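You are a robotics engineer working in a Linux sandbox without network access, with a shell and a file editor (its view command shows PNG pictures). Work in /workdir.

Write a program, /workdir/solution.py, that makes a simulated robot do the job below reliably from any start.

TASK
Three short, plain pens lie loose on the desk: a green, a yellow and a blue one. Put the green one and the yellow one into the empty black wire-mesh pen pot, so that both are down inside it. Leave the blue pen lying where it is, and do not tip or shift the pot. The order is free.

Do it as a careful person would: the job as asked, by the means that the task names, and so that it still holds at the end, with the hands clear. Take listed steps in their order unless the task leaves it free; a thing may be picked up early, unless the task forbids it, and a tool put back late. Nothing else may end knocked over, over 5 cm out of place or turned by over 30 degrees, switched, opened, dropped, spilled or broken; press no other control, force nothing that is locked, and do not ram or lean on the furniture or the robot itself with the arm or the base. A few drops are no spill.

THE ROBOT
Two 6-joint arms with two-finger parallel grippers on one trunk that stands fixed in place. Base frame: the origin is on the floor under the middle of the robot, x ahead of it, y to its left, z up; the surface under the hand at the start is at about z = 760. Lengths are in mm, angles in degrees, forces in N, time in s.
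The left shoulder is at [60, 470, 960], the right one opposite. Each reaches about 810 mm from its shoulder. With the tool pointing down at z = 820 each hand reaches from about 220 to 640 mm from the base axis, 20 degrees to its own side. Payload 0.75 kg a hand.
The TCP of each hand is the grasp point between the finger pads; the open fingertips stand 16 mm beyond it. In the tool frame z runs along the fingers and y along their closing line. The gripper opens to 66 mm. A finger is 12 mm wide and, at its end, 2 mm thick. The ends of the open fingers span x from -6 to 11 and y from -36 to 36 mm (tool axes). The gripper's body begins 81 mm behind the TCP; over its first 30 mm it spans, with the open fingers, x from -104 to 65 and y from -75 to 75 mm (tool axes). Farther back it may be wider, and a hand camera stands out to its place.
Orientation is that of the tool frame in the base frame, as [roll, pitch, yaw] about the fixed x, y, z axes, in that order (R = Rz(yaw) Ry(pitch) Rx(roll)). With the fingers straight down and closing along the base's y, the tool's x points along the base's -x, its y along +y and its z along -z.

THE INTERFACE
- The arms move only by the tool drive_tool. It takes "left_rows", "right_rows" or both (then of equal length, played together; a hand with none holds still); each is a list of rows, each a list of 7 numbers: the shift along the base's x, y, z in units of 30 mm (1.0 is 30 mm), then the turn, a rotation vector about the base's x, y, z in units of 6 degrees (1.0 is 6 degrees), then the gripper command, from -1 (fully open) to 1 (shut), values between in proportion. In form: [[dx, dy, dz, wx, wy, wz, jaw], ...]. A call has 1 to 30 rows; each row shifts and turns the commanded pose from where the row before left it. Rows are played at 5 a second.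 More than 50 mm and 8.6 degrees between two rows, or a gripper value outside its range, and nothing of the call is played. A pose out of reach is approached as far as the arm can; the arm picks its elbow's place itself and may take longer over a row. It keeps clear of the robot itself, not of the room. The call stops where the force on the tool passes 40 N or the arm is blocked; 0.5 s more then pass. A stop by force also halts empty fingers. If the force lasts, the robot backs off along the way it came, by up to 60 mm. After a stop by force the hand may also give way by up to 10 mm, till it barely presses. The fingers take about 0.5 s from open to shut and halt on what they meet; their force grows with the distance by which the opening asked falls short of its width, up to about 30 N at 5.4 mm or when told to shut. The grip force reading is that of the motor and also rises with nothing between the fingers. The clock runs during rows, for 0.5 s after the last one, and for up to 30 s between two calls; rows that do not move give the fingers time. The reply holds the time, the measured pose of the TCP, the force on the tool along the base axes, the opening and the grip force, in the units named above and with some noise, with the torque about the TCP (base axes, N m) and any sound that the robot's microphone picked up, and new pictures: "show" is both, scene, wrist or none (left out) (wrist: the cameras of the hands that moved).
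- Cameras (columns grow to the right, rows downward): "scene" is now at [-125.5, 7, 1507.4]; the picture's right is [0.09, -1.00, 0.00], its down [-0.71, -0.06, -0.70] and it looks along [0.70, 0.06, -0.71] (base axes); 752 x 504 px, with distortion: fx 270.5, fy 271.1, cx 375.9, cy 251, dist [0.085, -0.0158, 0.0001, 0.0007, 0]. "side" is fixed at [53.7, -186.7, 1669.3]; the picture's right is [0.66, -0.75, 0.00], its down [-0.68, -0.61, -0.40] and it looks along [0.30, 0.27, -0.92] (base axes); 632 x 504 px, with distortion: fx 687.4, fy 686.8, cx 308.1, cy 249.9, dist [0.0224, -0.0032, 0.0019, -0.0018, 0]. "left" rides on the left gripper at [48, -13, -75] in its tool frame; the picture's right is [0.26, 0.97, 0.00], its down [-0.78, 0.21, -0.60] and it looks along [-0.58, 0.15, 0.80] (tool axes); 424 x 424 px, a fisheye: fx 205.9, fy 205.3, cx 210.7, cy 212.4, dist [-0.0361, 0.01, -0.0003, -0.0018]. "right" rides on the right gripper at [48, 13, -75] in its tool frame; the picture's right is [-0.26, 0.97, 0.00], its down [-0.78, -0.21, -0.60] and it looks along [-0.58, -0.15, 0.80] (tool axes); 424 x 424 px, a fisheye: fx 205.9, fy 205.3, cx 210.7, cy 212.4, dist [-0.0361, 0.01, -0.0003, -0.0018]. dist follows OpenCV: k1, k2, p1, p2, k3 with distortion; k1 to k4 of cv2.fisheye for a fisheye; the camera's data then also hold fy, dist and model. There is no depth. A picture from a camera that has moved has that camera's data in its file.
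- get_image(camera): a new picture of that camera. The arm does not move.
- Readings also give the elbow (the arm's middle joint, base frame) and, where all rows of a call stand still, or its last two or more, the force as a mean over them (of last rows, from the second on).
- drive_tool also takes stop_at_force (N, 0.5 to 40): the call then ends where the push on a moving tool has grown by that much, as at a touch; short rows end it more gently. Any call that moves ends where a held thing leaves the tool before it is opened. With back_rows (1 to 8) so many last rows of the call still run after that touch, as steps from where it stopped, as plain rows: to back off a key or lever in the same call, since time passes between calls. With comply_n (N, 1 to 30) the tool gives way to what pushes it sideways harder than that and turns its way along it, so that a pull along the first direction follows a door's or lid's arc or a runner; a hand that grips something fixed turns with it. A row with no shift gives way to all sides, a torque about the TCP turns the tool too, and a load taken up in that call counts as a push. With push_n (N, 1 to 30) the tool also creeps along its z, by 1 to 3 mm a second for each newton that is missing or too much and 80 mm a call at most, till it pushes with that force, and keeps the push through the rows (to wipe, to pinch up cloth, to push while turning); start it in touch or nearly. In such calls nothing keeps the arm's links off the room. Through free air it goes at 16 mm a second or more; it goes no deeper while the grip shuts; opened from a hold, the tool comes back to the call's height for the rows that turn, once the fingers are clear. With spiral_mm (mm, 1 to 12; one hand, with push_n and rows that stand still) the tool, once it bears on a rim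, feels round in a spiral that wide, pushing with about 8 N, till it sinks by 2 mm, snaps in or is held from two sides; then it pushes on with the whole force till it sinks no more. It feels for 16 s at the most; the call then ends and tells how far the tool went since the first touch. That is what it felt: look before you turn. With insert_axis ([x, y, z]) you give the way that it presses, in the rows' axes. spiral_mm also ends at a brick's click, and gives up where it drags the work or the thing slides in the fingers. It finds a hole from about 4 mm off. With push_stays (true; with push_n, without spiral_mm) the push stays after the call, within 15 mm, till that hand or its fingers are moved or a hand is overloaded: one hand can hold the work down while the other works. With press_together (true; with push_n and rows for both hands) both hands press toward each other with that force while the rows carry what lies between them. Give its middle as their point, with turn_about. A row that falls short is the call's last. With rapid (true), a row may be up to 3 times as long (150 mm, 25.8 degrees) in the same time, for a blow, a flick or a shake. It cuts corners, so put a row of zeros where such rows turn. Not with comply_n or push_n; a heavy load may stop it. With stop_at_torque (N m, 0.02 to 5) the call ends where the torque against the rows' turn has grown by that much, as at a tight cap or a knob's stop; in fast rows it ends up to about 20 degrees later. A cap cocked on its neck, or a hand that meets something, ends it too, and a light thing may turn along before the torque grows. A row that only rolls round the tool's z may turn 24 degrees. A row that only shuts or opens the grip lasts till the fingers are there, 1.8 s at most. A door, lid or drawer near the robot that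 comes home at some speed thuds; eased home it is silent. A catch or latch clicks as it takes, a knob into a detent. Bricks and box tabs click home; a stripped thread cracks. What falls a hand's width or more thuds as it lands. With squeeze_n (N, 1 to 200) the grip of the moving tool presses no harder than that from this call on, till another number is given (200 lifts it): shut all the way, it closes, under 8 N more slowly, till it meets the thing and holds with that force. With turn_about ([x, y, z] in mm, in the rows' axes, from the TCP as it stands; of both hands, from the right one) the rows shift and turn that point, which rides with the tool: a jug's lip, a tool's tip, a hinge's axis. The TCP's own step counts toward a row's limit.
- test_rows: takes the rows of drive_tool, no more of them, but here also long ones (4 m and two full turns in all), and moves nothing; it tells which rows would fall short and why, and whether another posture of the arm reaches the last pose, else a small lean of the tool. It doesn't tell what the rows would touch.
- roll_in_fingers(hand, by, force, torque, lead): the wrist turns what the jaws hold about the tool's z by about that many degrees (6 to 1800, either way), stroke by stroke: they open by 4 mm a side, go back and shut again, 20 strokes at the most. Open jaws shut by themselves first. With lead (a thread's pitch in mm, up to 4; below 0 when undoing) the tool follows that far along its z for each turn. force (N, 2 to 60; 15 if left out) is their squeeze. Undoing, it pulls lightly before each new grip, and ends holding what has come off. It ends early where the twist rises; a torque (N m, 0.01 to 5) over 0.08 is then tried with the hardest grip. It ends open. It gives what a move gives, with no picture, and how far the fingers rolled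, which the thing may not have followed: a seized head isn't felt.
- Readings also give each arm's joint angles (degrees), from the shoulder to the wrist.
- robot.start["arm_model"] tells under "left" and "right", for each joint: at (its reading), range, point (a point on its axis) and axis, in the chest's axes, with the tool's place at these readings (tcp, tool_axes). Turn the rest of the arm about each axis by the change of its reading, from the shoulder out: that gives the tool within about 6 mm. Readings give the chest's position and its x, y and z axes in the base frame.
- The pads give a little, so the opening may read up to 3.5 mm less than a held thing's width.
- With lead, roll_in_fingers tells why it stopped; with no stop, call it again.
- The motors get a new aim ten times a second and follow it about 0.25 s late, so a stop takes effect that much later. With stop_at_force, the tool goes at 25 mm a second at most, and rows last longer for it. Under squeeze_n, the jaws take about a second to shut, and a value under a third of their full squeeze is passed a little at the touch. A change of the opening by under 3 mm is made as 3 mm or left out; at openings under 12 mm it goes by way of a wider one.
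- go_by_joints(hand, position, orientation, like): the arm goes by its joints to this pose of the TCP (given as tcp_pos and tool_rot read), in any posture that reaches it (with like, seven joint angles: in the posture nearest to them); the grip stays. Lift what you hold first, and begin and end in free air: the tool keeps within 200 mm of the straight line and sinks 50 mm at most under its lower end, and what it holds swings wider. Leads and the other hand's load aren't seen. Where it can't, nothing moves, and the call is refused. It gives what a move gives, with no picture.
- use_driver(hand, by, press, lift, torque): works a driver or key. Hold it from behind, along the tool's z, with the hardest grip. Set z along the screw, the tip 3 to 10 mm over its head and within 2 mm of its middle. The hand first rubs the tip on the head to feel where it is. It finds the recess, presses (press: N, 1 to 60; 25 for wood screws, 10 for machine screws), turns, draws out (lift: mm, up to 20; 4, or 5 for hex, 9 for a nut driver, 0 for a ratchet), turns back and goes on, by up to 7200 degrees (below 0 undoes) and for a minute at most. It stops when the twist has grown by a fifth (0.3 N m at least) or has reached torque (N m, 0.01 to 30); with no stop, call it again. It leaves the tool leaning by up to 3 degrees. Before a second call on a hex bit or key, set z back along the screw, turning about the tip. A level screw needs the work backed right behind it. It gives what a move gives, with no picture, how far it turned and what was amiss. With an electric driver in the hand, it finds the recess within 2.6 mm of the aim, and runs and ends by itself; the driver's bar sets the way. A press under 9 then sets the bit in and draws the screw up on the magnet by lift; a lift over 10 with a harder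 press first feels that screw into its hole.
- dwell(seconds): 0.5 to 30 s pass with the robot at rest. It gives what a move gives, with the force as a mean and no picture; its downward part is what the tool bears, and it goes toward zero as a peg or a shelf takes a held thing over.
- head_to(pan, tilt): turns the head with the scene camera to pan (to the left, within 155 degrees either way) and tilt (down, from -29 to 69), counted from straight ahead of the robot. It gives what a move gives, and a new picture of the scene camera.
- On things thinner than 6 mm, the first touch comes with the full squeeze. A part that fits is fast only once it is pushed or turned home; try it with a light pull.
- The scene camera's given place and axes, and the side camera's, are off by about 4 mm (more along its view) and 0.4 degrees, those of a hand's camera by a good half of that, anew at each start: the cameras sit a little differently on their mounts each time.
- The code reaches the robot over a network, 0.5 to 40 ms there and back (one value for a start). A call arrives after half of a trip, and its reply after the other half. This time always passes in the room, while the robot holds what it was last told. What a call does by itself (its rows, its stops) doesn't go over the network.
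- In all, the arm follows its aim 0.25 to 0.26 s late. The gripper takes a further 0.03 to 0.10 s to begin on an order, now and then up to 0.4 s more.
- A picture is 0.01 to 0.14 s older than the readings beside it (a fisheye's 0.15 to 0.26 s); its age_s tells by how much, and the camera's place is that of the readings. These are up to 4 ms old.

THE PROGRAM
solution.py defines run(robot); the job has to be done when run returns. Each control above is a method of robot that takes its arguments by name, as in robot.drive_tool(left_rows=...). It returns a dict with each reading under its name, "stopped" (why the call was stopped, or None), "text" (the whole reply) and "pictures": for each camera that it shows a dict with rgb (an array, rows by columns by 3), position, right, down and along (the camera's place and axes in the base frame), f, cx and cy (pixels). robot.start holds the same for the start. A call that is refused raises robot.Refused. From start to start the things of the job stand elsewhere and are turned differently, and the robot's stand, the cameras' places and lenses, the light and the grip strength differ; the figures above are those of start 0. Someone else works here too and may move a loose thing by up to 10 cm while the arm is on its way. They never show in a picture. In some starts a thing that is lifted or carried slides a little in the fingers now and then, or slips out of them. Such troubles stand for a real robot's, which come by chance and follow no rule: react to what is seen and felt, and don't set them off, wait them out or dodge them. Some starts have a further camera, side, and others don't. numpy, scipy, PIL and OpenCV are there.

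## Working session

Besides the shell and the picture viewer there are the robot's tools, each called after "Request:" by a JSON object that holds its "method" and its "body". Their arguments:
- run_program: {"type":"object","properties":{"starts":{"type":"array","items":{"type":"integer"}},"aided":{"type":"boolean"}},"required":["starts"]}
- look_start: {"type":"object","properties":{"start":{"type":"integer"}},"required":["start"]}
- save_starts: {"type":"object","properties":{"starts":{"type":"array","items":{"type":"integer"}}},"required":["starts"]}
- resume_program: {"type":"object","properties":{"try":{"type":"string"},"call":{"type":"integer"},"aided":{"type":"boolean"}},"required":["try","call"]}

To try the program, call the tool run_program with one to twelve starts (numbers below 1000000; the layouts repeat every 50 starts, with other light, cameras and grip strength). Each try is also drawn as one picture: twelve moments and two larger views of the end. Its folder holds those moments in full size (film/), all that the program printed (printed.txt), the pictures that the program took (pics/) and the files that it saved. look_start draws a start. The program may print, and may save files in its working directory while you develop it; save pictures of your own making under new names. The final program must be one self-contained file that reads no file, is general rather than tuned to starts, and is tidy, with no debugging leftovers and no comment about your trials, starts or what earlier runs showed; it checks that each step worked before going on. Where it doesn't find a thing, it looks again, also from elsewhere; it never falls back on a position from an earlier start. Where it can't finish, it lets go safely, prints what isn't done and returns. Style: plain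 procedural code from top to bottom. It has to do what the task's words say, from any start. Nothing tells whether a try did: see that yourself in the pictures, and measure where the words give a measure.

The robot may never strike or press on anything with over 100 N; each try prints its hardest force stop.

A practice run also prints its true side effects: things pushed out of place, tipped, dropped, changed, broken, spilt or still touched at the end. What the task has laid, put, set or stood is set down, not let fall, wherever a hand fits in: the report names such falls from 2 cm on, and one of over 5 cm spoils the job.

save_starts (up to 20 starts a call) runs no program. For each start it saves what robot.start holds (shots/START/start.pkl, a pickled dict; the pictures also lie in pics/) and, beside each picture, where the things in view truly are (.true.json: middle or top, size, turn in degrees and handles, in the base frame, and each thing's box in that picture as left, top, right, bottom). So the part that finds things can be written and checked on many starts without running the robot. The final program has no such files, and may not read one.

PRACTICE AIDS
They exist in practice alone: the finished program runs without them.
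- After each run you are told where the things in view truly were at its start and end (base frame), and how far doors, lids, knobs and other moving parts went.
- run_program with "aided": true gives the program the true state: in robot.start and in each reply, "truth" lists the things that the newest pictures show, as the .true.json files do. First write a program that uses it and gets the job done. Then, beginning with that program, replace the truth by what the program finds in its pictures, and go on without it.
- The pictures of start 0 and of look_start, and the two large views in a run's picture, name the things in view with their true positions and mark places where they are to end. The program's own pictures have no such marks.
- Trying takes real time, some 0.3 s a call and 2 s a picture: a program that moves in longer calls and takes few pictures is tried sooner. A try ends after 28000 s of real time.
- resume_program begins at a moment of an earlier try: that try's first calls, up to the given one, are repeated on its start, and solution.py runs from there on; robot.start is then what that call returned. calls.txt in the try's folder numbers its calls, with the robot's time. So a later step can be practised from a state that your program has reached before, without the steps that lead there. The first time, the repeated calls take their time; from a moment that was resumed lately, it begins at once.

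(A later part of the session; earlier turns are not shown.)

View /workdir/v/a.png

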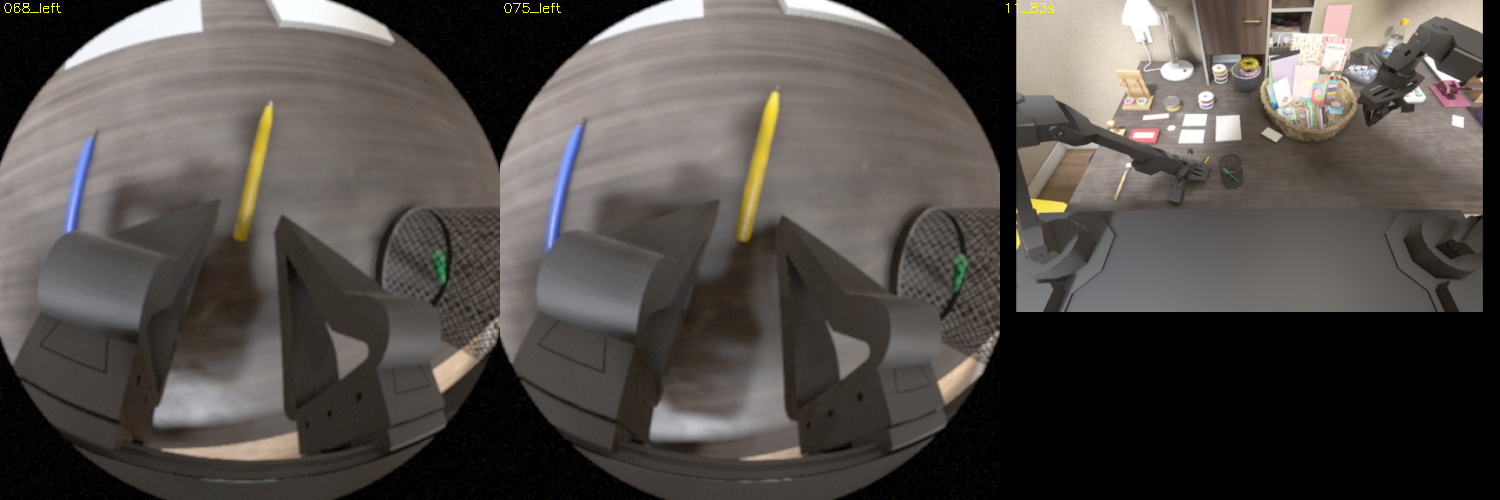

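```bash
cd /workdir && for f in dev/parts/*.py; do echo "#### $f"; cat $f; done; cat dev/build.sh dev/wrap.py
```

```text
#### dev/parts/10_const.py
"""Put the green and the yellow pen into the wire-mesh pen pot.

The fingers fit only a little way into the pot. So each pen is taken by one end
with the hand at a slant, turned to hang down, lowered until its free end is at
the pot's floor, and let go there. The head camera tells roughly where things
are; the camera of the working hand guides every close move.

Lengths are in mm, angles in degrees, places in the base frame unless noted.
"""
import cv2
import numpy as np
from scipy.spatial.transform import Rotation

DESK_Z = 760.0
DESK_AREA = ((220.0, 620.0), (-420.0, 440.0))   # x and y range that is searched
PEN_LENGTH, PEN_RADIUS = 80.0, 3.5
POT_HEIGHT, POT_RADIUS, POT_WIRE = 98.0, 40.0, 2.0   # wire: half the rim's thickness
POT_FLOOR = 3.0
UP = np.array([0.0, 0.0, 1.0])

RIM_Z = DESK_Z + POT_HEIGHT
CARRY_Z = RIM_Z + 95.0   # the pinch's height at which a hanging pen clears the pot
GRIP_FROM_END = 9.0
PICK_OPENING, RELEASE_OPENING = 26.0, 13.0
RIM_GAP = 7.0   # kept between the fingers and the rim
#### dev/parts/20_cam.py


# ---------------------------------------------------------------- cameras

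def unit(v):
    return v / (np.linalg.norm(v, axis=-1, keepdims=True) + 1e-12)


def level(angle):
    """The horizontal unit vector with this heading."""
    a = np.radians(angle)
    return np.stack([np.cos(a), np.sin(a), np.zeros_like(a)], axis=-1)


def heading_of(v):
    return np.degrees(np.arctan2(v[1], v[0]))


def project(cam, points):
    """Pixels of points in a picture."""
    q = (points - cam["position"]) @ np.array([cam["right"], cam["down"], cam["along"]]).T
    x, y, z = q[..., 0], q[..., 1], q[..., 2]
    k = cam.get("dist", np.zeros(5))
    if cam.get("model") == "fisheye":
        r = np.hypot(x, y) + 1e-9
        angle = np.minimum(np.arctan2(r, z), 1.4)
        s = angle * np.polyval([k[3], k[2], k[1], k[0], 1.0], angle ** 2) / r
        a, b = x * s, y * s
    else:
        x, y = x / np.maximum(z, 1.0), y / np.maximum(z, 1.0)
        r2 = np.minimum(x * x + y * y, 3.0)
        s = np.polyval([k[4], k[1], k[0], 1.0], r2)
        a = x * s + 2 * k[2] * x * y + k[3] * (r2 + 2 * x * x)
        b = y * s + 2 * k[3] * x * y + k[2] * (r2 + 2 * y * y)
    return np.stack([cam["cx"] + cam["f"] * a, cam["cy"] + cam.get("fy", cam["f"]) * b], axis=-1)


def sample(cam, image, points):
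    """Values of an image at a 2-D array of points; NaN where the camera doesn't see them."""
    uv = project(cam, points).astype(np.float32)
    values = cv2.remap(image, uv, None, cv2.INTER_LINEAR, borderValue=(np.nan,) * 4)
    if cam.get("model") == "fisheye":
        values[np.hypot(uv[..., 0] - cam["cx"], uv[..., 1] - cam["cy"]) > 0.495 * len(image)] = np.nan
    return values


def desk_grid(area, step, z):
    (x0, x1), (y0, y1) = area
    x, y = np.meshgrid(np.arange(x0, x1, step), np.arange(y0, y1, step), indexing="ij")
    return np.stack([x, y, np.full_like(x, z)], axis=-1)


def around(point, reach):
    return (point[0] - reach, point[0] + reach), (point[1] - reach, point[1] + reach)
#### dev/parts/25_pen.py


# ---------------------------------------------------------------- seeing a pen

def colour_map(cam, colour):
    """How strongly each pixel has this pen's colour, whatever the light: about 0 to 1."""
    rgb = cv2.GaussianBlur(cam["rgb"].astype(np.float32), (0, 0), 0.6)
    bright = rgb.mean(axis=2)
    plain = (bright > 25) & (bright < 200) & (np.ptp(rgb, axis=2) < 0.6 * bright)
    if plain.any():
        rgb /= np.median(rgb[plain] / bright[plain][:, None], axis=0)
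    r, g, b = rgb[..., 0], rgb[..., 1], rgb[..., 2]
    excess = {"green": g - np.maximum(r, 0.7 * b + 0.3 * r),
              "yellow": np.minimum(r, g) - b - 0.5 * np.maximum(g - r, 0.0),
              "blue": b - np.maximum(r, g)}[colour]
    return np.maximum(excess, 0.0) / (rgb.max(axis=2) + 25.0)


def search_pen(cam, tint, area, z):
    """The middle, heading and score of the best pen-shaped streak of colour in an area."""
    step, margin = 2.0, 60.0
    (x0, x1), (y0, y1) = area
    grid = desk_grid(((x0 - margin, x1 + margin), (y0 - margin, y1 + margin)), step, z)
    top = np.nan_to_num(sample(cam, tint, grid))
    x, y = np.meshgrid(*[np.arange(-margin, margin + 1, step)] * 2, indexing="ij")
    inside = np.s_[int(margin / step):-int(margin / step), int(margin / step):-int(margin / step)]
    best = (grid[0, 0], 0.0, -1.0)
    for angle in np.arange(0.0, 180.0, 6.0):
        c, s, _ = level(angle)
        along, across = x * c + y * s, y * c - x * s

        def mean(a0, a1, b0, b1):
            box = ((along >= a0) & (along <= a1) & (across >= b0) & (across <= b1)).astype(np.float32)
            return cv2.filter2D(top, -1, box / box.sum())[inside]

        body = np.minimum(mean(-34, 0, -2.5, 2.5), mean(0, 34, -2.5, 2.5))
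        beside = np.maximum(mean(-40, 40, 9, 20), mean(-40, 40, -20, -9))
        beyond = np.maximum(mean(48, 60, -3, 3), mean(-60, -48, -3, 3))
        score = body - 2 * beside - beyond
        if score.max() > best[2]:
            best = (grid[inside].reshape(-1, 3)[score.argmax()], angle, float(score.max()))
    return best


def trace_pen(cam, tint, middle, angle):
    """The two ends of the coloured streak near a rough middle and heading, or None."""
    along, across = np.arange(-70.0, 70.1, 0.5), np.arange(-9.0, 9.1, 0.5)
    for _ in range(3):
        d, n = level(angle), level(angle + 90.0)
        strip = np.nan_to_num(sample(cam, tint, middle + along[:, None, None] * d + across[:, None] * n))
        core = cv2.blur(strip[:, np.abs(across) <= 4].max(axis=1)[:, None], (1, 3))[:, 0]
        strength = np.median(core[np.abs(along) < 30])
        on = cv2.morphologyEx((core > 0.5 * strength).astype(np.uint8)[:, None], cv2.MORPH_CLOSE, np.ones((17, 1)))
        count, runs = cv2.connectedComponents(on)
        if count < 2 or strength <= 0:
            return None
        run = runs[:, 0] == 1 + np.argmax(np.bincount(runs[:, 0])[1:])
        weight = np.maximum(strip[run] - 0.4 * strength, 0.0) + 1e-6
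        slope, offset = np.polyfit(along[run], weight @ across / weight.sum(axis=1), 1, w=np.sqrt(weight.sum(axis=1)))
        ends = np.array([middle + a * d + (offset + slope * a) * n for a in along[run][[0, -1]]])
        middle, angle = ends.mean(axis=0), heading_of(ends[1] - ends[0])
    return ends
#### dev/parts/30_pot.py


# ---------------------------------------------------------------- seeing the pot

def pot_scores(cam, shade, rims, axes, gap):
    """How well pots with these rim centres and axes fit a picture of log brightness.

    The pot is darker than what lies behind it all along its outline, and a dark
    line runs round the far side of its floor. gap is in pixels.
    """
    rims, axes = rims[:, None], axes[:, None]
    ring, top, foot = POT_RADIUS - POT_WIRE, -POT_WIRE, POT_WIRE - POT_HEIGHT
    view = cam["position"] - rims
    toward = view - np.sum(view * axes, axis=-1, keepdims=True) * axes
    side = np.arccos(np.minimum(ring / (np.linalg.norm(toward, axis=-1, keepdims=True) + 1e-6), 1.0))
    toward = unit(toward)
    across = np.cross(axes, toward)

    def spread(n):
        return np.linspace(-1.0, 1.0, 2 * n + 1)[None, 1::2, None]

    def probe(angle, height, radius, offsets, upright=False):
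        out = np.cos(angle) * toward + np.sin(angle) * across
        points = rims + height * axes + radius * out
        sight = points - cam["position"]
        normal = unit(np.cross(axes if upright else np.cross(axes, out), sight))
        normal *= np.sign(np.sum(normal * out, axis=-1, keepdims=True))
        pixel = np.linalg.norm(sight, axis=-1, keepdims=True) / cam["f"]
        return [sample(cam, shade, points + (mm + px * pixel) * normal) for mm, px in offsets]

    edge = [(POT_WIRE, gap), (POT_WIRE, -gap)]
    wall = [(0.0, gap), (0.0, -gap)]
    heights = (top + foot) / 2 + 0.4 * POT_HEIGHT * spread(5)
    outline = [probe(np.pi + (np.pi - side) * spread(30), top, ring, edge),
               probe(side * spread(12), foot, ring, edge),
               probe(side, heights, ring, wall, True),
               probe(-side, heights, ring, wall, True)]
    contrast = [outer - inner for outer, inner in outline]
    outer, line, inner = probe(np.pi + spread(10), foot, ring - POT_WIRE,
                               [(0.0, gap + 1), (0.0, 0.0), (0.0, -gap - 1)])
    contrast.append(np.minimum(outer, inner) - line)
    return np.nan_to_num(np.tanh(np.hstack(contrast) / 0.12)).mean(axis=1)


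def shade_of(cam, gap):
    grey = cam["rgb"].astype(np.float32).mean(axis=2)
    return cv2.GaussianBlur(np.log(grey + 8.0), (0, 0), 0.55 * gap)


def search_pot(cam, area):
    """The rim's centre that fits best for an upright pot on the desk, and its score."""
    rims = desk_grid(area, 5.0, DESK_Z + POT_HEIGHT).reshape(-1, 3)
    distance = np.linalg.norm(rims.mean(axis=0) - cam["position"])
    gap = float(np.clip(4.0 * cam["f"] / distance, 1.3, 4.0))
    shade = shade_of(cam, gap)
    scores = np.concatenate([pot_scores(cam, shade, part, np.tile(UP, (len(part), 1)), gap)
                             for part in np.array_split(rims, len(rims) // 2000 + 1)])
    return rims[scores.argmax()], scores.max()


def fit_pot(cam, rim, axis, spread):
    """Refine the rim's centre and the pot's axis in a close picture; also gives the score."""
    random = np.random.default_rng(0)
    mean = np.r_[rim, axis[:2] / axis[2]]
    cover = np.diag(np.square([spread, spread, spread, 0.05, 0.05]))
    for gap in (3.0, 2.0, 1.2):
        shade = shade_of(cam, gap)
        cover += np.diag(np.square([0.5 * gap, 0.5 * gap, 0.8 * gap, 0.01 * gap, 0.01 * gap]))
        for _ in range(5):
            tries = random.multivariate_normal(mean, cover, 400)
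            scores = pot_scores(cam, shade, tries[:, :3], unit(np.c_[tries[:, 3:], np.ones(400)]), gap)
            best = tries[np.argsort(-scores)[:30]]
            mean, cover = best.mean(axis=0), 0.3 * cover + np.cov(best.T)
    return mean[:3], unit(np.r_[mean[3:], 1.0]), scores.max()
#### dev/parts/40_shape.py


# ---------------------------------------------------------------- the hand's shape and reach

PINCH = np.array([0.0, 0.0, 13.0])   # tool frame: where the fingertips hold a pen


def tool_rotation(heading, tilt, roll=0.0):
    """The hand's camera on the heading's side, the fingers tilted toward it, then rolled about it."""
    return Rotation.from_euler("ZXY", [heading, roll, -tilt], degrees=True) * Rotation.from_euler("x", np.pi)


def hand_points(opening):
    """Points on the fingers, the rail and the cameras, in the tool frame, from the pinch."""
    back = np.arange(0.0, 92.0, 3.0)
    middle = np.interp(back, [0, 65], [3.4, 1.5])
    wide = np.interp(back, [0, 50, 62, 75], [5.3, 20.4, 29, 25])
    thick = opening / 2 + np.interp(back, [0, 50, 60], [1.8, 24.2, 28])
    points = [np.c_[middle + a * wide, b * thick, 16.0 - back] for a in (-1, 0, 1) for b in (-1, 0, 1)]
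    for low, high in (([-30, -72, -112], [30, 72, -81]),
                      ([36, -24, -88], [65, 24, -66]),
                      ([-104, -25, -125], [-40, 25, -81])):
        edges = [np.linspace(a, b, int((b - a) / 14) + 2) for a, b in zip(low, high)]
        points.append(np.stack(np.meshgrid(*edges), axis=-1).reshape(-1, 3))
    return np.vstack(points) - PINCH


def new_arm(start, hand):
    """What the program keeps about one arm."""
    model = start["arm_model"][hand]
    shoulder, elbow, wrist = np.array(model["point"])[[1, 3, 5]]
    return {"hand": hand,
            "shoulder": shoulder + start["chest position"],
            "links": np.linalg.norm([elbow - shoulder, wrist - elbow, model["tcp"] - wrist], axis=1),
            "lead": np.zeros(6),
            "lean": Rotation.identity(),
            "jaw": -1.0,
            "reading": start}


def joints_for(arm, pinch, rotation):
    """Bearing, upper arm's slope from upright, elbow's bend and the three wrist angles."""
    upper, fore, hand = arm["links"]
    wrist = pinch - rotation.apply(PINCH + [0.0, 0.0, hand]) - arm["shoulder"]
    bend = np.arccos(np.clip((wrist @ wrist - upper ** 2 - fore ** 2) / (2 * upper * fore), -1.0, 1.0))
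    bearing = np.arctan2(wrist[1], wrist[0])
    slope = np.arctan2(np.hypot(*wrist[:2]), wrist[2]) - np.arctan2(fore * np.sin(bend), upper + fore * np.cos(bend))
    forearm = Rotation.from_euler("ZY", [bearing, slope + bend])
    return np.degrees([bearing, slope, bend, *(forearm.inv() * rotation).as_euler("ZYZ")])


def pose_for(arm, joints):
    upper, fore, hand = arm["links"]
    first = Rotation.from_euler("ZY", joints[:2], degrees=True)
    second = first * Rotation.from_euler("Y", joints[2], degrees=True)
    rotation = second * Rotation.from_euler("ZYZ", joints[3:], degrees=True)
    wrist = arm["shoulder"] + first.apply(upper * UP) + second.apply(fore * UP)
    return wrist + rotation.apply(PINCH + [0.0, 0.0, hand]), rotation


def in_reach(arm, pinch, rotation):
    joints = joints_for(arm, pinch, rotation)
    return bool(np.all(joints > [-120, -20, 24, -100, 10, -168]) and np.all(joints < [120, 76, 150, 100, 120, 168]))
#### dev/parts/50_move.py


# ---------------------------------------------------------------- moving

FRICTION = np.array([0.12, 0.8, 0.3, 0.2, 0.15, 0.0])   # how far each joint trails its command


class Trouble(Exception):
    """A step didn't work; the message says what was seen or felt."""


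def tool_pose(arm):
    """The pinch and the tool's rotation, corrected by the lean that the hand's camera has found."""
    reading, hand = arm["reading"], arm["hand"]
    rotation = Rotation.from_euler("xyz", reading[hand + "_tool_rot"], degrees=True)
    return reading[hand + "_tcp_pos"] + rotation.apply(PINCH), arm["lean"] * rotation


def opening_of(arm):
    return arm["reading"][arm["hand"] + "_grip_width"]


def play(robot, arm, rows, **options):
    for first in range(0, len(rows), 30):
        part = [[float(v) for v in row] + [arm["jaw"]] for row in rows[first:first + 30]]
        arm["reading"] = robot.drive_tool(**{arm["hand"] + "_rows": part}, **options)
        if arm["reading"]["stopped"]:
            raise Trouble(f"the {arm['hand']} arm stopped: {arm['reading']['stopped']}")


def move(robot, arm, pinch, rotation=None, step=28.0):
    """Take the pinch along a straight line, with each joint's command leading by its friction."""
    here, now = tool_pose(arm)
    rotation = arm["lean"].inv() * (now if rotation is None else rotation)
    first, last = joints_for(arm, here, arm["lean"].inv() * now), joints_for(arm, pinch, rotation)
    turns = [pose_for(arm, first + t * (last - first))[1] for t in np.linspace(0.0, 1.0, 13)]
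    sweep = 12 * max(np.degrees((b * a.inv()).magnitude()) for a, b in zip(turns, turns[1:]))
    count = int(max(np.linalg.norm(pinch - here) / step, sweep / 6.0)) + 1
    joints, rows = first, []
    command = pose_for(arm, first + FRICTION * arm["lead"])
    for t in np.arange(1, count + 1) / count:
        aim = joints_for(arm, here + t * (pinch - here), pose_for(arm, first + t * (last - first))[1])
        arm["lead"] = np.clip(arm["lead"] + (aim - joints) / 0.06, -1.0, 1.0)
        point, turn = pose_for(arm, aim + FRICTION * arm["lead"])
        shift = point - turn.apply(PINCH) - command[0] + command[1].apply(PINCH)
        rows.append([*shift / 30.0, *(turn * command[1].inv()).as_rotvec(degrees=True) / 6.0])
        joints, command = aim, (point, turn)
    play(robot, arm, rows + [np.zeros(6)] * 2)


def settle(robot, arm, pinch, rotation, step=28.0, within=1.5):
    """Move, then correct until the readings are close to the aim."""
    for _ in range(4):
        move(robot, arm, pinch, rotation, step)
        if np.linalg.norm(tool_pose(arm)[0] - pinch) < within:
            return
    if np.linalg.norm(tool_pose(arm)[0] - pinch) > within + 6.0:
        raise Trouble(f"the {arm['hand']} hand doesn't get to its place")


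def set_jaws(robot, arm, opening):
    arm["jaw"] = 1.0 - opening / 33.0
    play(robot, arm, np.zeros((4, 6)))


def look(robot, arm):
    """A picture of the hand's camera, with its place corrected like the tool's."""
    cam = dict(robot.get_image(camera=arm["hand"])["pictures"][arm["hand"]])
    pinch = tool_pose(arm)[0]
    cam["position"] = pinch + arm["lean"].apply(cam["position"] - pinch)
    for axis in ("right", "down", "along"):
        cam[axis] = arm["lean"].apply(cam[axis])
    return cam


def rise(robot, arm, height):
    pinch = tool_pose(arm)[0]
    if pinch[2] < height:
        move(robot, arm, np.r_[pinch[:2], height])


def park(robot, arm):
    """Out of the other hand's way and out of the head camera's view of the desk."""
    rise(robot, arm, CARRY_Z)
    side = np.sign(arm["shoulder"][1])
    arm["lean"] = Rotation.identity()
    move(robot, arm, np.array([290.0, side * 300.0, 1060.0]), tool_rotation(side * 150.0, 0.0))
#### dev/parts/60_plan.py


# ---------------------------------------------------------------- planning

def gap_to_pot(points, rim):
    radial = np.linalg.norm(points[:, :2] - rim[:2], axis=1) - POT_RADIUS
    return np.hypot(np.maximum(radial, 0.0), np.maximum(points[:, 2] - RIM_Z, 0.0)).min()


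def grasp_pose(ends, grasp):
    """The pinch and rotation for taking a lying pen by the first of its ends."""
    heading = heading_of(ends[1] - ends[0])
    return (ends[0] + GRIP_FROM_END * level(heading),
            tool_rotation(heading + grasp["yaw"], grasp["tilt"], grasp["roll"]))


def plan_grasp(arm, ends, rim):
    """The least awkward grasp that this arm reaches and that keeps the hand off the pot, or None."""
    body, best = hand_points(PICK_OPENING), None
    for flip in (False, True):
        pen = ends[::-1] if flip else ends
        for tilt in (38.0, 32.0):
            for yaw in (0.0, -10.0, 10.0, -20.0, 20.0, -30.0, 30.0):
                for roll in (0.0, -8.0, 8.0, -15.0, 15.0):
                    grasp = {"ends": pen, "tilt": tilt, "yaw": yaw, "roll": roll}
                    pinch, rotation = grasp_pose(pen, grasp)
                    gap = gap_to_pot(pinch + rotation.apply(body), rim)
                    cost = (38.0 - tilt) + (yaw / 10) ** 2 + (roll / 6) ** 2 + max(22.0 - gap, 0.0) ** 2 / 6
                    if gap < 6.0 or (best and cost >= best["cost"]):
                        continue
                    if all(in_reach(arm, np.r_[pinch[:2], z], rotation) for z in (DESK_Z - 5, RIM_Z, CARRY_Z)):
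                        best = dict(grasp, cost=cost, gap=gap)
    return best


def plan_release(arm, rim, tip, tilts=np.arange(15.0, 56.0, 5.0)):
    """Where to let go of a pen whose free end lies at tip in the tool frame, or None.

    The hand leans away from its shoulder and the pen back toward it, and both go
    straight down as deep as the fingers stay clear of the rim.
    """
    body, best = hand_points(RELEASE_OPENING), None
    pen = np.array([tip, tip - PEN_LENGTH * unit(tip)])
    heading = heading_of(arm["shoulder"] - rim)
    for tilt in tilts:
        rotation = tool_rotation(heading, -tilt)
        turned_body, turned_pen = rotation.apply(body), rotation.apply(pen)
        for offset in np.arange(-24.0, 15.0, 1.0):
            shift = offset * level(heading)
            pen_gap = POT_RADIUS - 2 * POT_WIRE - PEN_RADIUS - np.linalg.norm((turned_pen + shift)[:, :2], axis=1).max()
            off_rim = np.abs(np.linalg.norm((turned_body + shift)[:, :2], axis=1) - POT_RADIUS + POT_WIRE)
            near = off_rim < RIM_GAP + POT_WIRE
            height = np.max(np.sqrt((RIM_GAP + POT_WIRE) ** 2 - off_rim[near] ** 2) - POT_WIRE - turned_body[near, 2])
            fall = height + turned_pen[0, 2] + POT_HEIGHT - POT_FLOOR
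            cost = fall + max(RIM_GAP + 2.0 - pen_gap, 0.0) ** 2
            if pen_gap < 3.0 or (best and cost >= best["cost"]):
                continue
            pinch = rim + shift + (height + max(3.0 - fall, 0.0)) * UP
            if in_reach(arm, pinch, rotation) and in_reach(arm, np.r_[pinch[:2], CARRY_Z], rotation):
                best = {"pinch": pinch, "rotation": rotation, "tilt": tilt, "fall": fall, "cost": cost}
    return best
#### dev/parts/70_task.py


# ---------------------------------------------------------------- the job

def see_pen(cam, colour, area):
    tint = colour_map(cam, colour)
    middle, angle, score = search_pen(cam, tint, area, DESK_Z + PEN_RADIUS)
    return trace_pen(cam, tint, middle, angle) if score > 0.05 else None


def pick(robot, arm, colour, grasp, rim):
    ends = grasp["ends"]
    arm["jaw"] = 1.0 - PICK_OPENING / 33.0
    for height in (150.0, 75.0, 35.0, 16.0):
        pinch, rotation = grasp_pose(ends, grasp)
        move(robot, arm, pinch + height * UP, rotation)
        cam = look(robot, arm)
        seen = see_pen(cam, colour, around(ends.mean(axis=0), 120))
        ends = seen if (seen[1] - seen[0]) @ (ends[1] - ends[0]) > 0 else seen[::-1]
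        note('pick', height, tool_pose(arm)[0], ends[0], np.linalg.norm(ends[1] - ends[0]), heading_of(ends[1] - ends[0]))
    pinch, rotation = grasp_pose(ends, grasp)
    for _ in range(8):
        before = tool_pose(arm)[0]
        move(robot, arm, np.r_[pinch[:2], before[2] - 4.0], rotation)
        after = tool_pose(arm)[0]
        note('touch', after, arm['reading'][arm['hand']+'_wrist_force'], arm['reading'][arm['hand']+'_tool_rot'])
        if before[2] - after[2] < 1.5: break
    look(robot, arm)
    set_jaws(robot, arm, 0.0)
    note('shut', tool_pose(arm)[0], opening_of(arm))
    look(robot, arm)
    move(robot, arm, tool_pose(arm)[0] + 30 * UP, step=10)
    look(robot, arm)
    rise(robot, arm, CARRY_Z)
    note('lift', opening_of(arm))
    look(robot, arm)


def put(robot, arm, colour, rim, tip):
    plan = plan_release(arm, rim, tip)
    note('release', plan['tilt'], plan['fall'])
    for height in (95.0, 70.0, 45.0):
        settle(robot, arm, np.r_[plan['pinch'][:2], rim[2] + height], plan['rotation'], within=2.5)
        cam = look(robot, arm)
        if height == 95:
            rim = search_pot(cam, around(rim, 120))[0]
        rim, axis, score = fit_pot(cam, rim, UP, 5.0 if height == 95 else 1.5)
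        fix = Rotation.align_vectors([UP], [axis])[0]
        pinch = tool_pose(arm)[0]
        rim = pinch + fix.apply(rim - pinch)
        arm['lean'] = fix * arm['lean']
        plan = plan_release(arm, rim, tip, [plan['tilt']])
        note('pot', height, rim, np.degrees(axis[:2]), score)
    settle(robot, arm, plan['pinch'] + 15 * UP, plan['rotation'], step=10)
    look(robot, arm)
    settle(robot, arm, plan['pinch'], plan['rotation'], step=6)
    note('down', tool_pose(arm)[0] - plan['pinch'])
    look(robot, arm)
    set_jaws(robot, arm, RELEASE_OPENING)
    look(robot, arm)
    move(robot, arm, tool_pose(arm)[0] + 30 * UP, step=10)
    rise(robot, arm, CARRY_Z)
    look(robot, arm)


def run(robot):
    arms = [new_arm(robot.start, hand) for hand in ("left", "right")]
    for arm in arms:
        park(robot, arm)
    for colour in ("green", "yellow"):
        cam = robot.head_to(pan=0.0, tilt=52.0)["pictures"]["scene"]
        rim, score = search_pot(cam, DESK_AREA)
        ends = see_pen(cam, colour, DESK_AREA)
        note('scene', rim, score, ends[0], ends[1])
        arm = arms[colour == "green"]
        grasp = plan_grasp(arm, ends, rim)
        note('grasp', {k: round(float(v), 1) for k, v in grasp.items() if k != 'ends'})
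        pick(robot, arm, colour, grasp, rim)
        a = np.radians(90 - grasp['tilt'])
        put(robot, arm, colour, rim, (PEN_LENGTH - GRIP_FROM_END) * np.array([np.sin(a), 0, np.cos(a)]))
        park(robot, arm)
cd /workdir; cat dev/parts/*.py dev/wrap.py > solution.py; python3 -m py_compile solution.py


# ---- development logging
import pickle, traceback
LOG=[]
np.set_printoptions(precision=1,suppress=True,linewidth=200)
def note(*a):
    LOG.append(('note',a,None)); open('notes.txt','a').write(' '.join(str(round(float(x),2)) if isinstance(x,(float,np.floating)) else str(x) for x in a)+'\n')
class Spy:
    def __init__(s,r): s._r=r; s.start=r.start; s.Refused=r.Refused; LOG.append(('start',{},r.start))
    def __getattr__(s,n):
        f=getattr(s._r,n)
        def g(**k):
            r=f(**k); LOG.append((n,k,r))
            if r.get('stopped'): note('STOPPED',r['stopped'])
            return r
        return g
_run=run
def run(robot):
    try: _run(Spy(robot))
    except Exception: note(traceback.format_exc()); raise
    finally: pickle.dump(LOG,open('log.pkl','wb'))
```

```bash
cd /workdir && cat dev/load.py dev/t_fing2.py dev/sheet.py; ls dev dev/probe runs
```

```text
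import glob
for _f in sorted(glob.glob('/workdir/dev/parts/*.py')): exec(compile(open(_f).read(),_f,'exec'))
import pickle,json,os,sys,time
from PIL import Image
def truth(s):
    T={}
    for f in glob.glob(f'/workdir/shots/{s}/pics/*.true.json'):
        for t in json.load(open(f))['things']: T[t['name']]=t
    return T
def start(s): return pickle.load(open(f'/workdir/shots/{s}/start.pkl','rb'))
SHOTS=sorted(int(x) for x in os.listdir('/workdir/shots'))
np.set_printoptions(precision=1,suppress=True,linewidth=200)
def draw_pot(im,cam,rim,axis,k=1,off=(0,0),col=(255,0,0)):
    a=unit(np.cross(axis,[0,1,0])); b=np.cross(axis,a); t=np.linspace(0,2*np.pi,40)[:,None]
    for h in (-2,-96):
        for u in project(cam,rim+h*axis+38*(np.cos(t)*a+np.sin(t)*b)):
            cv2.circle(im,(int((u[0]-off[0]+.5)*k),int((u[1]-off[1]+.5)*k)),1,col,-1)
__name__='x'
exec(open('/workdir/dev/t_fing.py').read())
from scipy.optimize import least_squares
from scipy.ndimage import map_coordinates
sets=[]
for s in (0,2,4,5,7):
    C=tool_cams(f'012_start{s}')
    for h in C: sets.append((s,h,C[h]))
T=np.linspace(0.05,1,12)[:,None]
def pts(p,w):
    out=[]
    for s in(-1,1):
        for a,b in (([p[0],p[1],16],[p[2],p[3],-12]),([p[4],p[5],16],[p[6],p[7],-30])):
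            a=np.array(a,float);b=np.array(b,float)
            out.append((a+T*(b-a)+[0,w/2,0])*[1,s,1])
    return np.array(out)
p=np.array([8.7,1.8,15,13,-1.9,0.5,-16,4.]); off=np.zeros((len(sets),3))
for it,R in enumerate((14,10,6,4,3,3)):
    obs=[]
    for i,(s,h,cams) in enumerate(sets):
        for cam in cams:
            sh=cv2.GaussianBlur(np.log(cam['rgb'].mean(2)+8.),(0,0),0.8)
            uv=project(cam,pts(p,cam['w'])-off[i])
            t=unit(np.gradient(uv,axis=1)); n=np.stack([-t[...,1],t[...,0]],-1)
            for f in range(4):
                other=uv[f^1].mean(0); n[f]*=-np.sign((other-uv[f].mean(0))@n[f].mean(0))
            d=np.arange(-R,R+.01,.2)
            q=uv[...,None,:]+d[:,None]*n[...,None,:]
            v=map_coordinates(sh,[q[...,1],q[...,0]],order=3,mode='nearest'); g=np.gradient(v,axis=-1)
            e=uv+d[g.argmax(-1)][...,None]*n
            obs.append((i,cam,e,n))
    def res(x):
        p=x[:8]; o=x[8:].reshape(-1,3)
        return np.concatenate([((project(cam,pts(p,cam['w'])-o[i])-e)*n).sum(-1).ravel() for i,cam,e,n in obs]+[o.mean(0)*(30 if it<3 else 1)])
    r=least_squares(res,np.r_[p,off.ravel()],loss='soft_l1',f_scale=0.5); p=r.x[:8]; off=r.x[8:].reshape(-1,3)
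    print(it,np.round(p,2).tolist(),'med res %.2f'%np.median(np.abs(r.fun)),off.mean(0))
for (s,h,c),o in zip(sets,off): print(s,h,o)
import sys,glob,numpy as np,cv2
from PIL import Image
# sheet.py out ncol size gamma files...
out,n,sz,g=sys.argv[1],int(sys.argv[2]),int(sys.argv[3]),float(sys.argv[4]); fs=sys.argv[5:]
ims=[]
for f in fs:
    im=np.array(Image.open(f).convert('RGB')); im=cv2.resize(im,(sz,sz*im.shape[0]//im.shape[1]),interpolation=cv2.INTER_AREA)
    im=(255*(im/255.)**g).astype(np.uint8); cv2.putText(im,f.split('/')[-1][:-4],(3,12),0,.45,(255,255,0),1); ims.append(im)
H=max(i.shape[0] for i in ims); S=np.zeros((H*((len(ims)+n-1)//n),sz*n,3),np.uint8)
for k,i in enumerate(ims): S[k//n*H:k//n*H+i.shape[0],k%n*sz:k%n*sz+sz]=i
Image.fromarray(S).save(out)
dev:
a1.py
a2.py
a3.py
a4.py
a5.py
build.sh
geo.py
kin.py
load.py
p1.py
p2.py
p3.py
parts
plib.py
probe
sheet.py
t_fing.py
t_fing2.py
t_ins.py
t_ov.py
t_pen.py
t_pot.py
t_reach.py
t_rim.py
t_tip.py
t_when.py
wrap.py

dev/probe:
bg.py
plat.py
rim.py

runs:
002_start2
003_start1
003_start6
006_start6
007_start1
008_start0
008_start2
008_start3
008_start4
008_start5
008_start7
009_start0
010_start0
011_start1
012_start0
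012_start2
012_start4
012_start5
012_start7
013_start0
014_start0
015_start0
016_start0
```

```bash
cd /workdir && cat dev/t_fing.py dev/t_tip.py dev/t_ins.py dev/t_when.py dev/t_ov.py dev/probe/bg.py; cat runs/008_start0/notes.txt; ls runs/008_start0 runs/008_start0/pics | head -60
```

```text
exec(open('/workdir/dev/load.py').read())
def tool_cams(run):
    out={'left':[],'right':[]}
    L=pickle.load(open(f'/workdir/runs/{run}/log.pkl','rb'))
    for n,k,r in L:
        if n=='drive_tool': rd=r
        if n=='get_image':
            h=k['camera']; cam=dict(r['pictures'][h]); R=Rotation.from_euler('xyz',rd[h+'_tool_rot'],degrees=True).inv()
            cam['position']=R.apply(cam['position']-np.array(rd[h+'_tcp_pos']))
            for a in('right','down','along'): cam[a]=R.apply(cam[a])
            cam['w']=rd[h+'_grip_width']; out[h].append(cam)
    return out
if __name__=='__main__':
    tiles=[]
    C=tool_cams('012_start2')
    for h in C:
        for cam in C[h]:
            print(h,cam['position'],cam['w'])
            im=(255*(cam['rgb'][120:350,30:390]/255.)**.55).astype(np.uint8); k=1.8; im=cv2.resize(im,None,fx=k,fy=k,interpolation=cv2.INTER_CUBIC)
            back=np.arange(0,51,5.); mid=np.interp(back,[0,65],[3.4,1.5]); wide=np.interp(back,[0,50],[5.3,20.4]); th=np.interp(back,[0,50],[1.8,24.2])
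            for s in(-1,1):
                for a,t,col in((1,1,(255,0,0)),(-1,0,(0,255,0)),(1,0,(0,0,255))):
                    P=np.c_[mid+a*wide,s*(cam['w']/2+t*th),16-back]
                    for u in project(cam,P): cv2.circle(im,(int((u[0]-30+.5)*k),int((u[1]-120+.5)*k)),1,col,-1)
            tiles.append(im)
    Image.fromarray(np.vstack([np.hstack(tiles[i:i+3]) for i in range(0,len(tiles),3)])).save('/workdir/v/a.png')
exec(open('/workdir/dev/load.py').read())
tiles=[]
for run in ['008_start0','008_start2','008_start4','008_start7']:
    L=pickle.load(open(f'/workdir/runs/{run}/log.pkl','rb'))
    for i,(n,k,r) in enumerate(L):
        if n=='drive_tool': rd=r
        if n=='get_image': hand=k['camera']; raw=r['pictures'][hand]; rd0=rd
        if n=='note' and ((k[0]=='pick' and k[1]==35.) or (k[0]=='pot' and k[1]==70.)):
            arm={'hand':hand,'reading':rd0,'lean':Rotation.identity()}
            pinch,rot=tool_pose(arm); w=opening_of(arm)
            x0,y0=132,110
            im=(255*(raw['rgb'][y0:y0+125,x0:x0+160]/255.)**.45).astype(np.uint8); im=cv2.resize(im,None,fx=3,fy=3,interpolation=cv2.INTER_CUBIC)
            back=np.arange(0,31,3.); mid=np.interp(back,[0,65],[3.4,1.5]); wide=np.interp(back,[0,50],[5.3,20.4]); th=np.interp(back,[0,50],[1.8,24.2])
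            for s in(-1,1):
                for t in(0,1):
                    P=np.c_[mid+wide,s*(w/2+t*th),16-back]-PINCH
                    for u in project(raw,pinch+rot.apply(P)): cv2.circle(im,(int((u[0]-x0+.5)*3),int((u[1]-y0+.5)*3)),1,(255,0,0),-1)
            if k[0]=='pot':
                a=np.radians(52); P=np.arange(-9,72,4.)[:,None]*[np.sin(a),0,np.cos(a)]
                for u in project(raw,pinch+rot.apply(P)): cv2.circle(im,(int((u[0]-x0+.5)*3),int((u[1]-y0+.5)*3)),1,(0,0,255),-1)
            cv2.putText(im,f'{run} {hand} {w}',(3,12),0,.5,(255,255,0),1); tiles.append(im)
while len(tiles)%4: tiles.append(tiles[0]*0)
Image.fromarray(np.vstack([np.hstack(tiles[i:i+4]) for i in range(0,len(tiles),4)])).save('/workdir/v/a.png')
exec(open('/workdir/dev/load.py').read())
L=pickle.load(open('runs/003_start1/log.pkl','rb')); st=start(1)
for tag,r in L[1::16]:
    h=tag.split()[0]; arm=new_arm(st,h); R=Rotation.from_euler('xyz',r[h+'_tool_rot'],degrees=True); p=r[h+'_tcp_pos']+R.apply(PINCH)
    q=joints_for(arm,p,R); print(tag,q,r[h+'_joint angles'],pose_for(arm,q)[0]-p)
H=hand_points(14.)
for beta,ell in ((55,68),(50,68),(60,68),(55,60),(70,68)):
  print('beta',beta,ell)
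  d=np.array([np.sin(np.radians(beta)),0,np.cos(np.radians(beta))])
  pen=np.linspace(ell-80,ell,12)[:,None]*d
  for margin in (6,8,10,12):
    o=[]
    for al in range(15,60,5):
        R=tool_rotation(0,-al); best=(999,0)
        for u in range(-26,16,1):
            P=R.apply(H)+[u,0,0]; Q=R.apply(pen)+[u,0,0]
            if np.abs(Q[:,0]).max()+3.5+margin>36: continue
            dr=np.abs(np.hypot(P[:,0],P[:,1])-38); m=dr<margin+2
            z=np.max(856+np.sqrt((margin+2)**2-dr[m]**2)-P[m,2])
            best=min(best,(round(z+Q[-1,2]-763),u))
        o.append(f'a{al}:{best[0]}@{best[1]}')
    print('  margin',margin,*o)
exec(open('/workdir/dev/load.py').read())
for run in sys.argv[1:]:
    L=pickle.load(open(f'/workdir/runs/{run}/log.pkl','rb'))
    last={}
    print('==',run)
    n=0
    for name,k,r in L:
        if name=='note':
            if k[0] not in('touch',): print('   note',str(k[0])[:10], end=';')
            continue
        if name!='start': n+=1
        for x in r.get('truth') or []:
            if x['name']=='pen pot' or 'mini pen' in x['name']:
                p=np.array(x['centre']+[x['tilt']])
                if x['name'] not in last or np.abs(p-last[x['name']]).max()>0.05: print('\n',n,name,x['name'],p,x['yaw'],x['foot_top_z'],end='')
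                last[x['name']]=p
    print()
exec(open('/workdir/dev/load.py').read())
tiles=[]
for run in sys.argv[1:]:
    L=pickle.load(open(f'/workdir/runs/{run}/log.pkl','rb'))
    lean={'left':Rotation.identity(),'right':Rotation.identity()}
    for i,(n,k,r) in enumerate(L):
        if n=='drive_tool': rd=r
        if n=='get_image': hand=k['camera']; raw=r['pictures'][hand]
        if n=='note' and k[0]=='scene': lean={'left':Rotation.identity(),'right':Rotation.identity()}
        if n=='note' and k[0]=='pot':
            _,h,rim,ax,sc=k
            axis=unit(np.r_[np.radians(ax),np.sqrt(1-np.sum(np.radians(ax)**2))])
            lean[hand]=Rotation.align_vectors([UP],[axis])[0]*lean[hand]
            arm={'hand':hand,'reading':rd,'lean':lean[hand]}
            cam=dict(raw); pinch=tool_pose(arm)[0]
            cam["position"] = pinch + arm["lean"].apply(cam["position"] - pinch)
            for a in ("right", "down", "along"): cam[a] = arm["lean"].apply(cam[a])
            im=(255*(cam['rgb'][:200,112:312]/255.)**.6).astype(np.uint8); im=cv2.resize(im,None,fx=2.5,fy=2.5,interpolation=cv2.INTER_CUBIC)
            draw_pot(im,cam,rim,UP,2.5,(112,0)); cv2.putText(im,f'{run} {h} {sc:.2f}',(3,12),0,.5,(255,255,0),1); tiles.append(im)
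while len(tiles)%3: tiles.append(tiles[0]*0)
Image.fromarray(np.vstack([np.hstack(tiles[i:i+3]) for i in range(0,len(tiles),3)])).save('/workdir/v/a.png')

def run(robot):
    arms = [new_arm(robot.start, hand) for hand in ("left", "right")]
    for arm in arms:
        side=np.sign(arm['shoulder'][1])
        move(robot,arm,np.array([420,side*450,1150.]),tool_rotation(-side*150,-75))
        for w in (66,40,16):
            set_jaws(robot,arm,w); look(robot,arm)
scene [360.  40. 858.] 0.74 [ 360.3 -133.3  763.5] [ 431.4 -108.   763.5]
grasp {'tilt': 38.0, 'yaw': 0.0, 'roll': 0.0, 'cost': 0.0, 'gap': 83.6}
pick 150.0 [ 366.  -132.8  908.3] [ 361.1 -116.5  763.5] 76.0 23.48
pick 75.0 [ 368.4 -114.3  838.6] [ 351.  -116.2  763.5] 76.0 23.9
pick 35.0 [ 359.2 -112.4  798.1] [ 346.7 -117.3  763.5] 75.0 23.93
pick 16.0 [ 354.5 -112.9  779.6] [ 345.8 -117.7  763.5] 74.0 23.97
touch [ 353.  -114.7  775.1] [0.0, -2.7, 4.9] [179.7, -37.9, 23.8]
touch [ 354.  -115.1  770.8] [-3.1, -3.8, 7.2] [179.7, -37.8, 24.3]
touch [ 355.  -113.   768.1] [-3.8, -9.1, 5.4] [-179.4, -38.2, 23.5]
touch [ 353.5 -113.9  763.7] [-3.7, -9.7, 5.7] [-179.9, -38.0, 23.9]
touch [ 353.7 -113.2  762.2] [-6.5, -8.8, 10.2] [179.9, -38.1, 24.3]
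shut [ 353.9 -112.6  762.1] 5.3
lift 5.2
release 20.0 8.22
pot 95.0 [346.9  35.7 865.9] [-6.1 -2.8] 0.8
pot 70.0 [347.   39.5 864.5] [0.1 0.2] 0.89
pot 45.0 [348.2  42.3 864. ] [0.3 0.6] 0.89
down [-0.5 -0.2 -0.8]
scene [360.  40. 858.] 0.74 [433.4 109.5 763.5] [356.9 136.3 763.5]
grasp {'tilt': 38.0, 'yaw': 0.0, 'roll': 0.0, 'cost': 0.0, 'gap': 21.8}
pick 150.0 [363.4 136.6 908.4] [357.3 122.  763.5] 77.5 -19.62
pick 75.0 [364.1 119.7 840.8] [355.6 127.3 763.5] 76.0 -19.57
pick 35.0 [363.7 123.9 797.2] [355.9 130.7 763.5] 75.0 -19.44
pick 16.0 [365.2 129.1 779. ] [355.1 132.2 763.5] 75.0 -19.13
touch [363.1 129.1 775.5] [3.1, -2.1, 5.0] [-179.9, -38.3, -19.2]
touch [363.4 130.8 770.2] [-6.1, 8.2, 6.6] [-179.6, -37.8, -19.5]
touch [363.2 128.7 765.8] [-4.8, 8.4, 7.0] [-179.9, -37.8, -19.1]
touch [364.2 128.3 763.3] [-1.4, -0.2, 2.1] [179.6, -38.2, -18.7]
touch [364.4 128.7 761.4] [-0.7, -1.8, 8.4] [179.8, -38.2, -19.1]
touch [364.4 128.6 761.3] [-5.2, 9.8, 11.2] [179.7, -38.2, -19.0]
shut [362.2 125.1 760.8] 5.3
lift 5.3
release 20.0 8.22
pot 95.0 [341.5  40.6 865.1] [-2.4  5.1] 0.77
pot 70.0 [341.9  41.  862.1] [-0.6  0.1] 0.79
pot 45.0 [343.8  39.6 861.6] [-0.1  0.1] 0.67
down [-0.9  0.8 -0.1]
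runs/008_start0:
calls.txt
film
film.png
log.pkl
notes.txt
pics
printed.txt
solution.py

runs/008_start0/pics:
000_left.json
000_left.png
000_right.json
000_right.png
000_scene.json
000_scene.png
000_side.json
000_side.png
003_scene.json
003_scene.png
007_right.json
007_right.png
009_right.json
009_right.png
011_right.json
011_right.png
014_right.json
014_right.png
021_right.json
021_right.png
023_right.json
023_right.png
025_right.json
025_right.png
028_right.json
028_right.png
034_right.json
034_right.png
040_right.json
040_right.png
043_right.json
043_right.png
049_right.json
049_right.png
053_right.json
053_right.png
055_right.json
055_right.png
058_right.json
058_right.png
061_scene.json
061_scene.png
065_left.json
065_left.png
067_left.json
067_left.png
069_left.json
069_left.png
072_left.json
```

```bash
cd /workdir && ls runs/012_start5/pics; python3 dev/sheet.py v/a.png 5 380 0.7 $(ls runs/008_start0/pics/0[0-5]*_right.png | tail -n +2)
```

```text
000_left.json
000_left.png
000_right.json
000_right.png
000_scene.json
000_scene.png
000_side.json
000_side.png
004_left.json
004_left.png
006_left.json
006_left.png
008_left.json
008_left.png
012_right.json
012_right.png
014_right.json
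014_right.png
016_right.json
016_right.png
```

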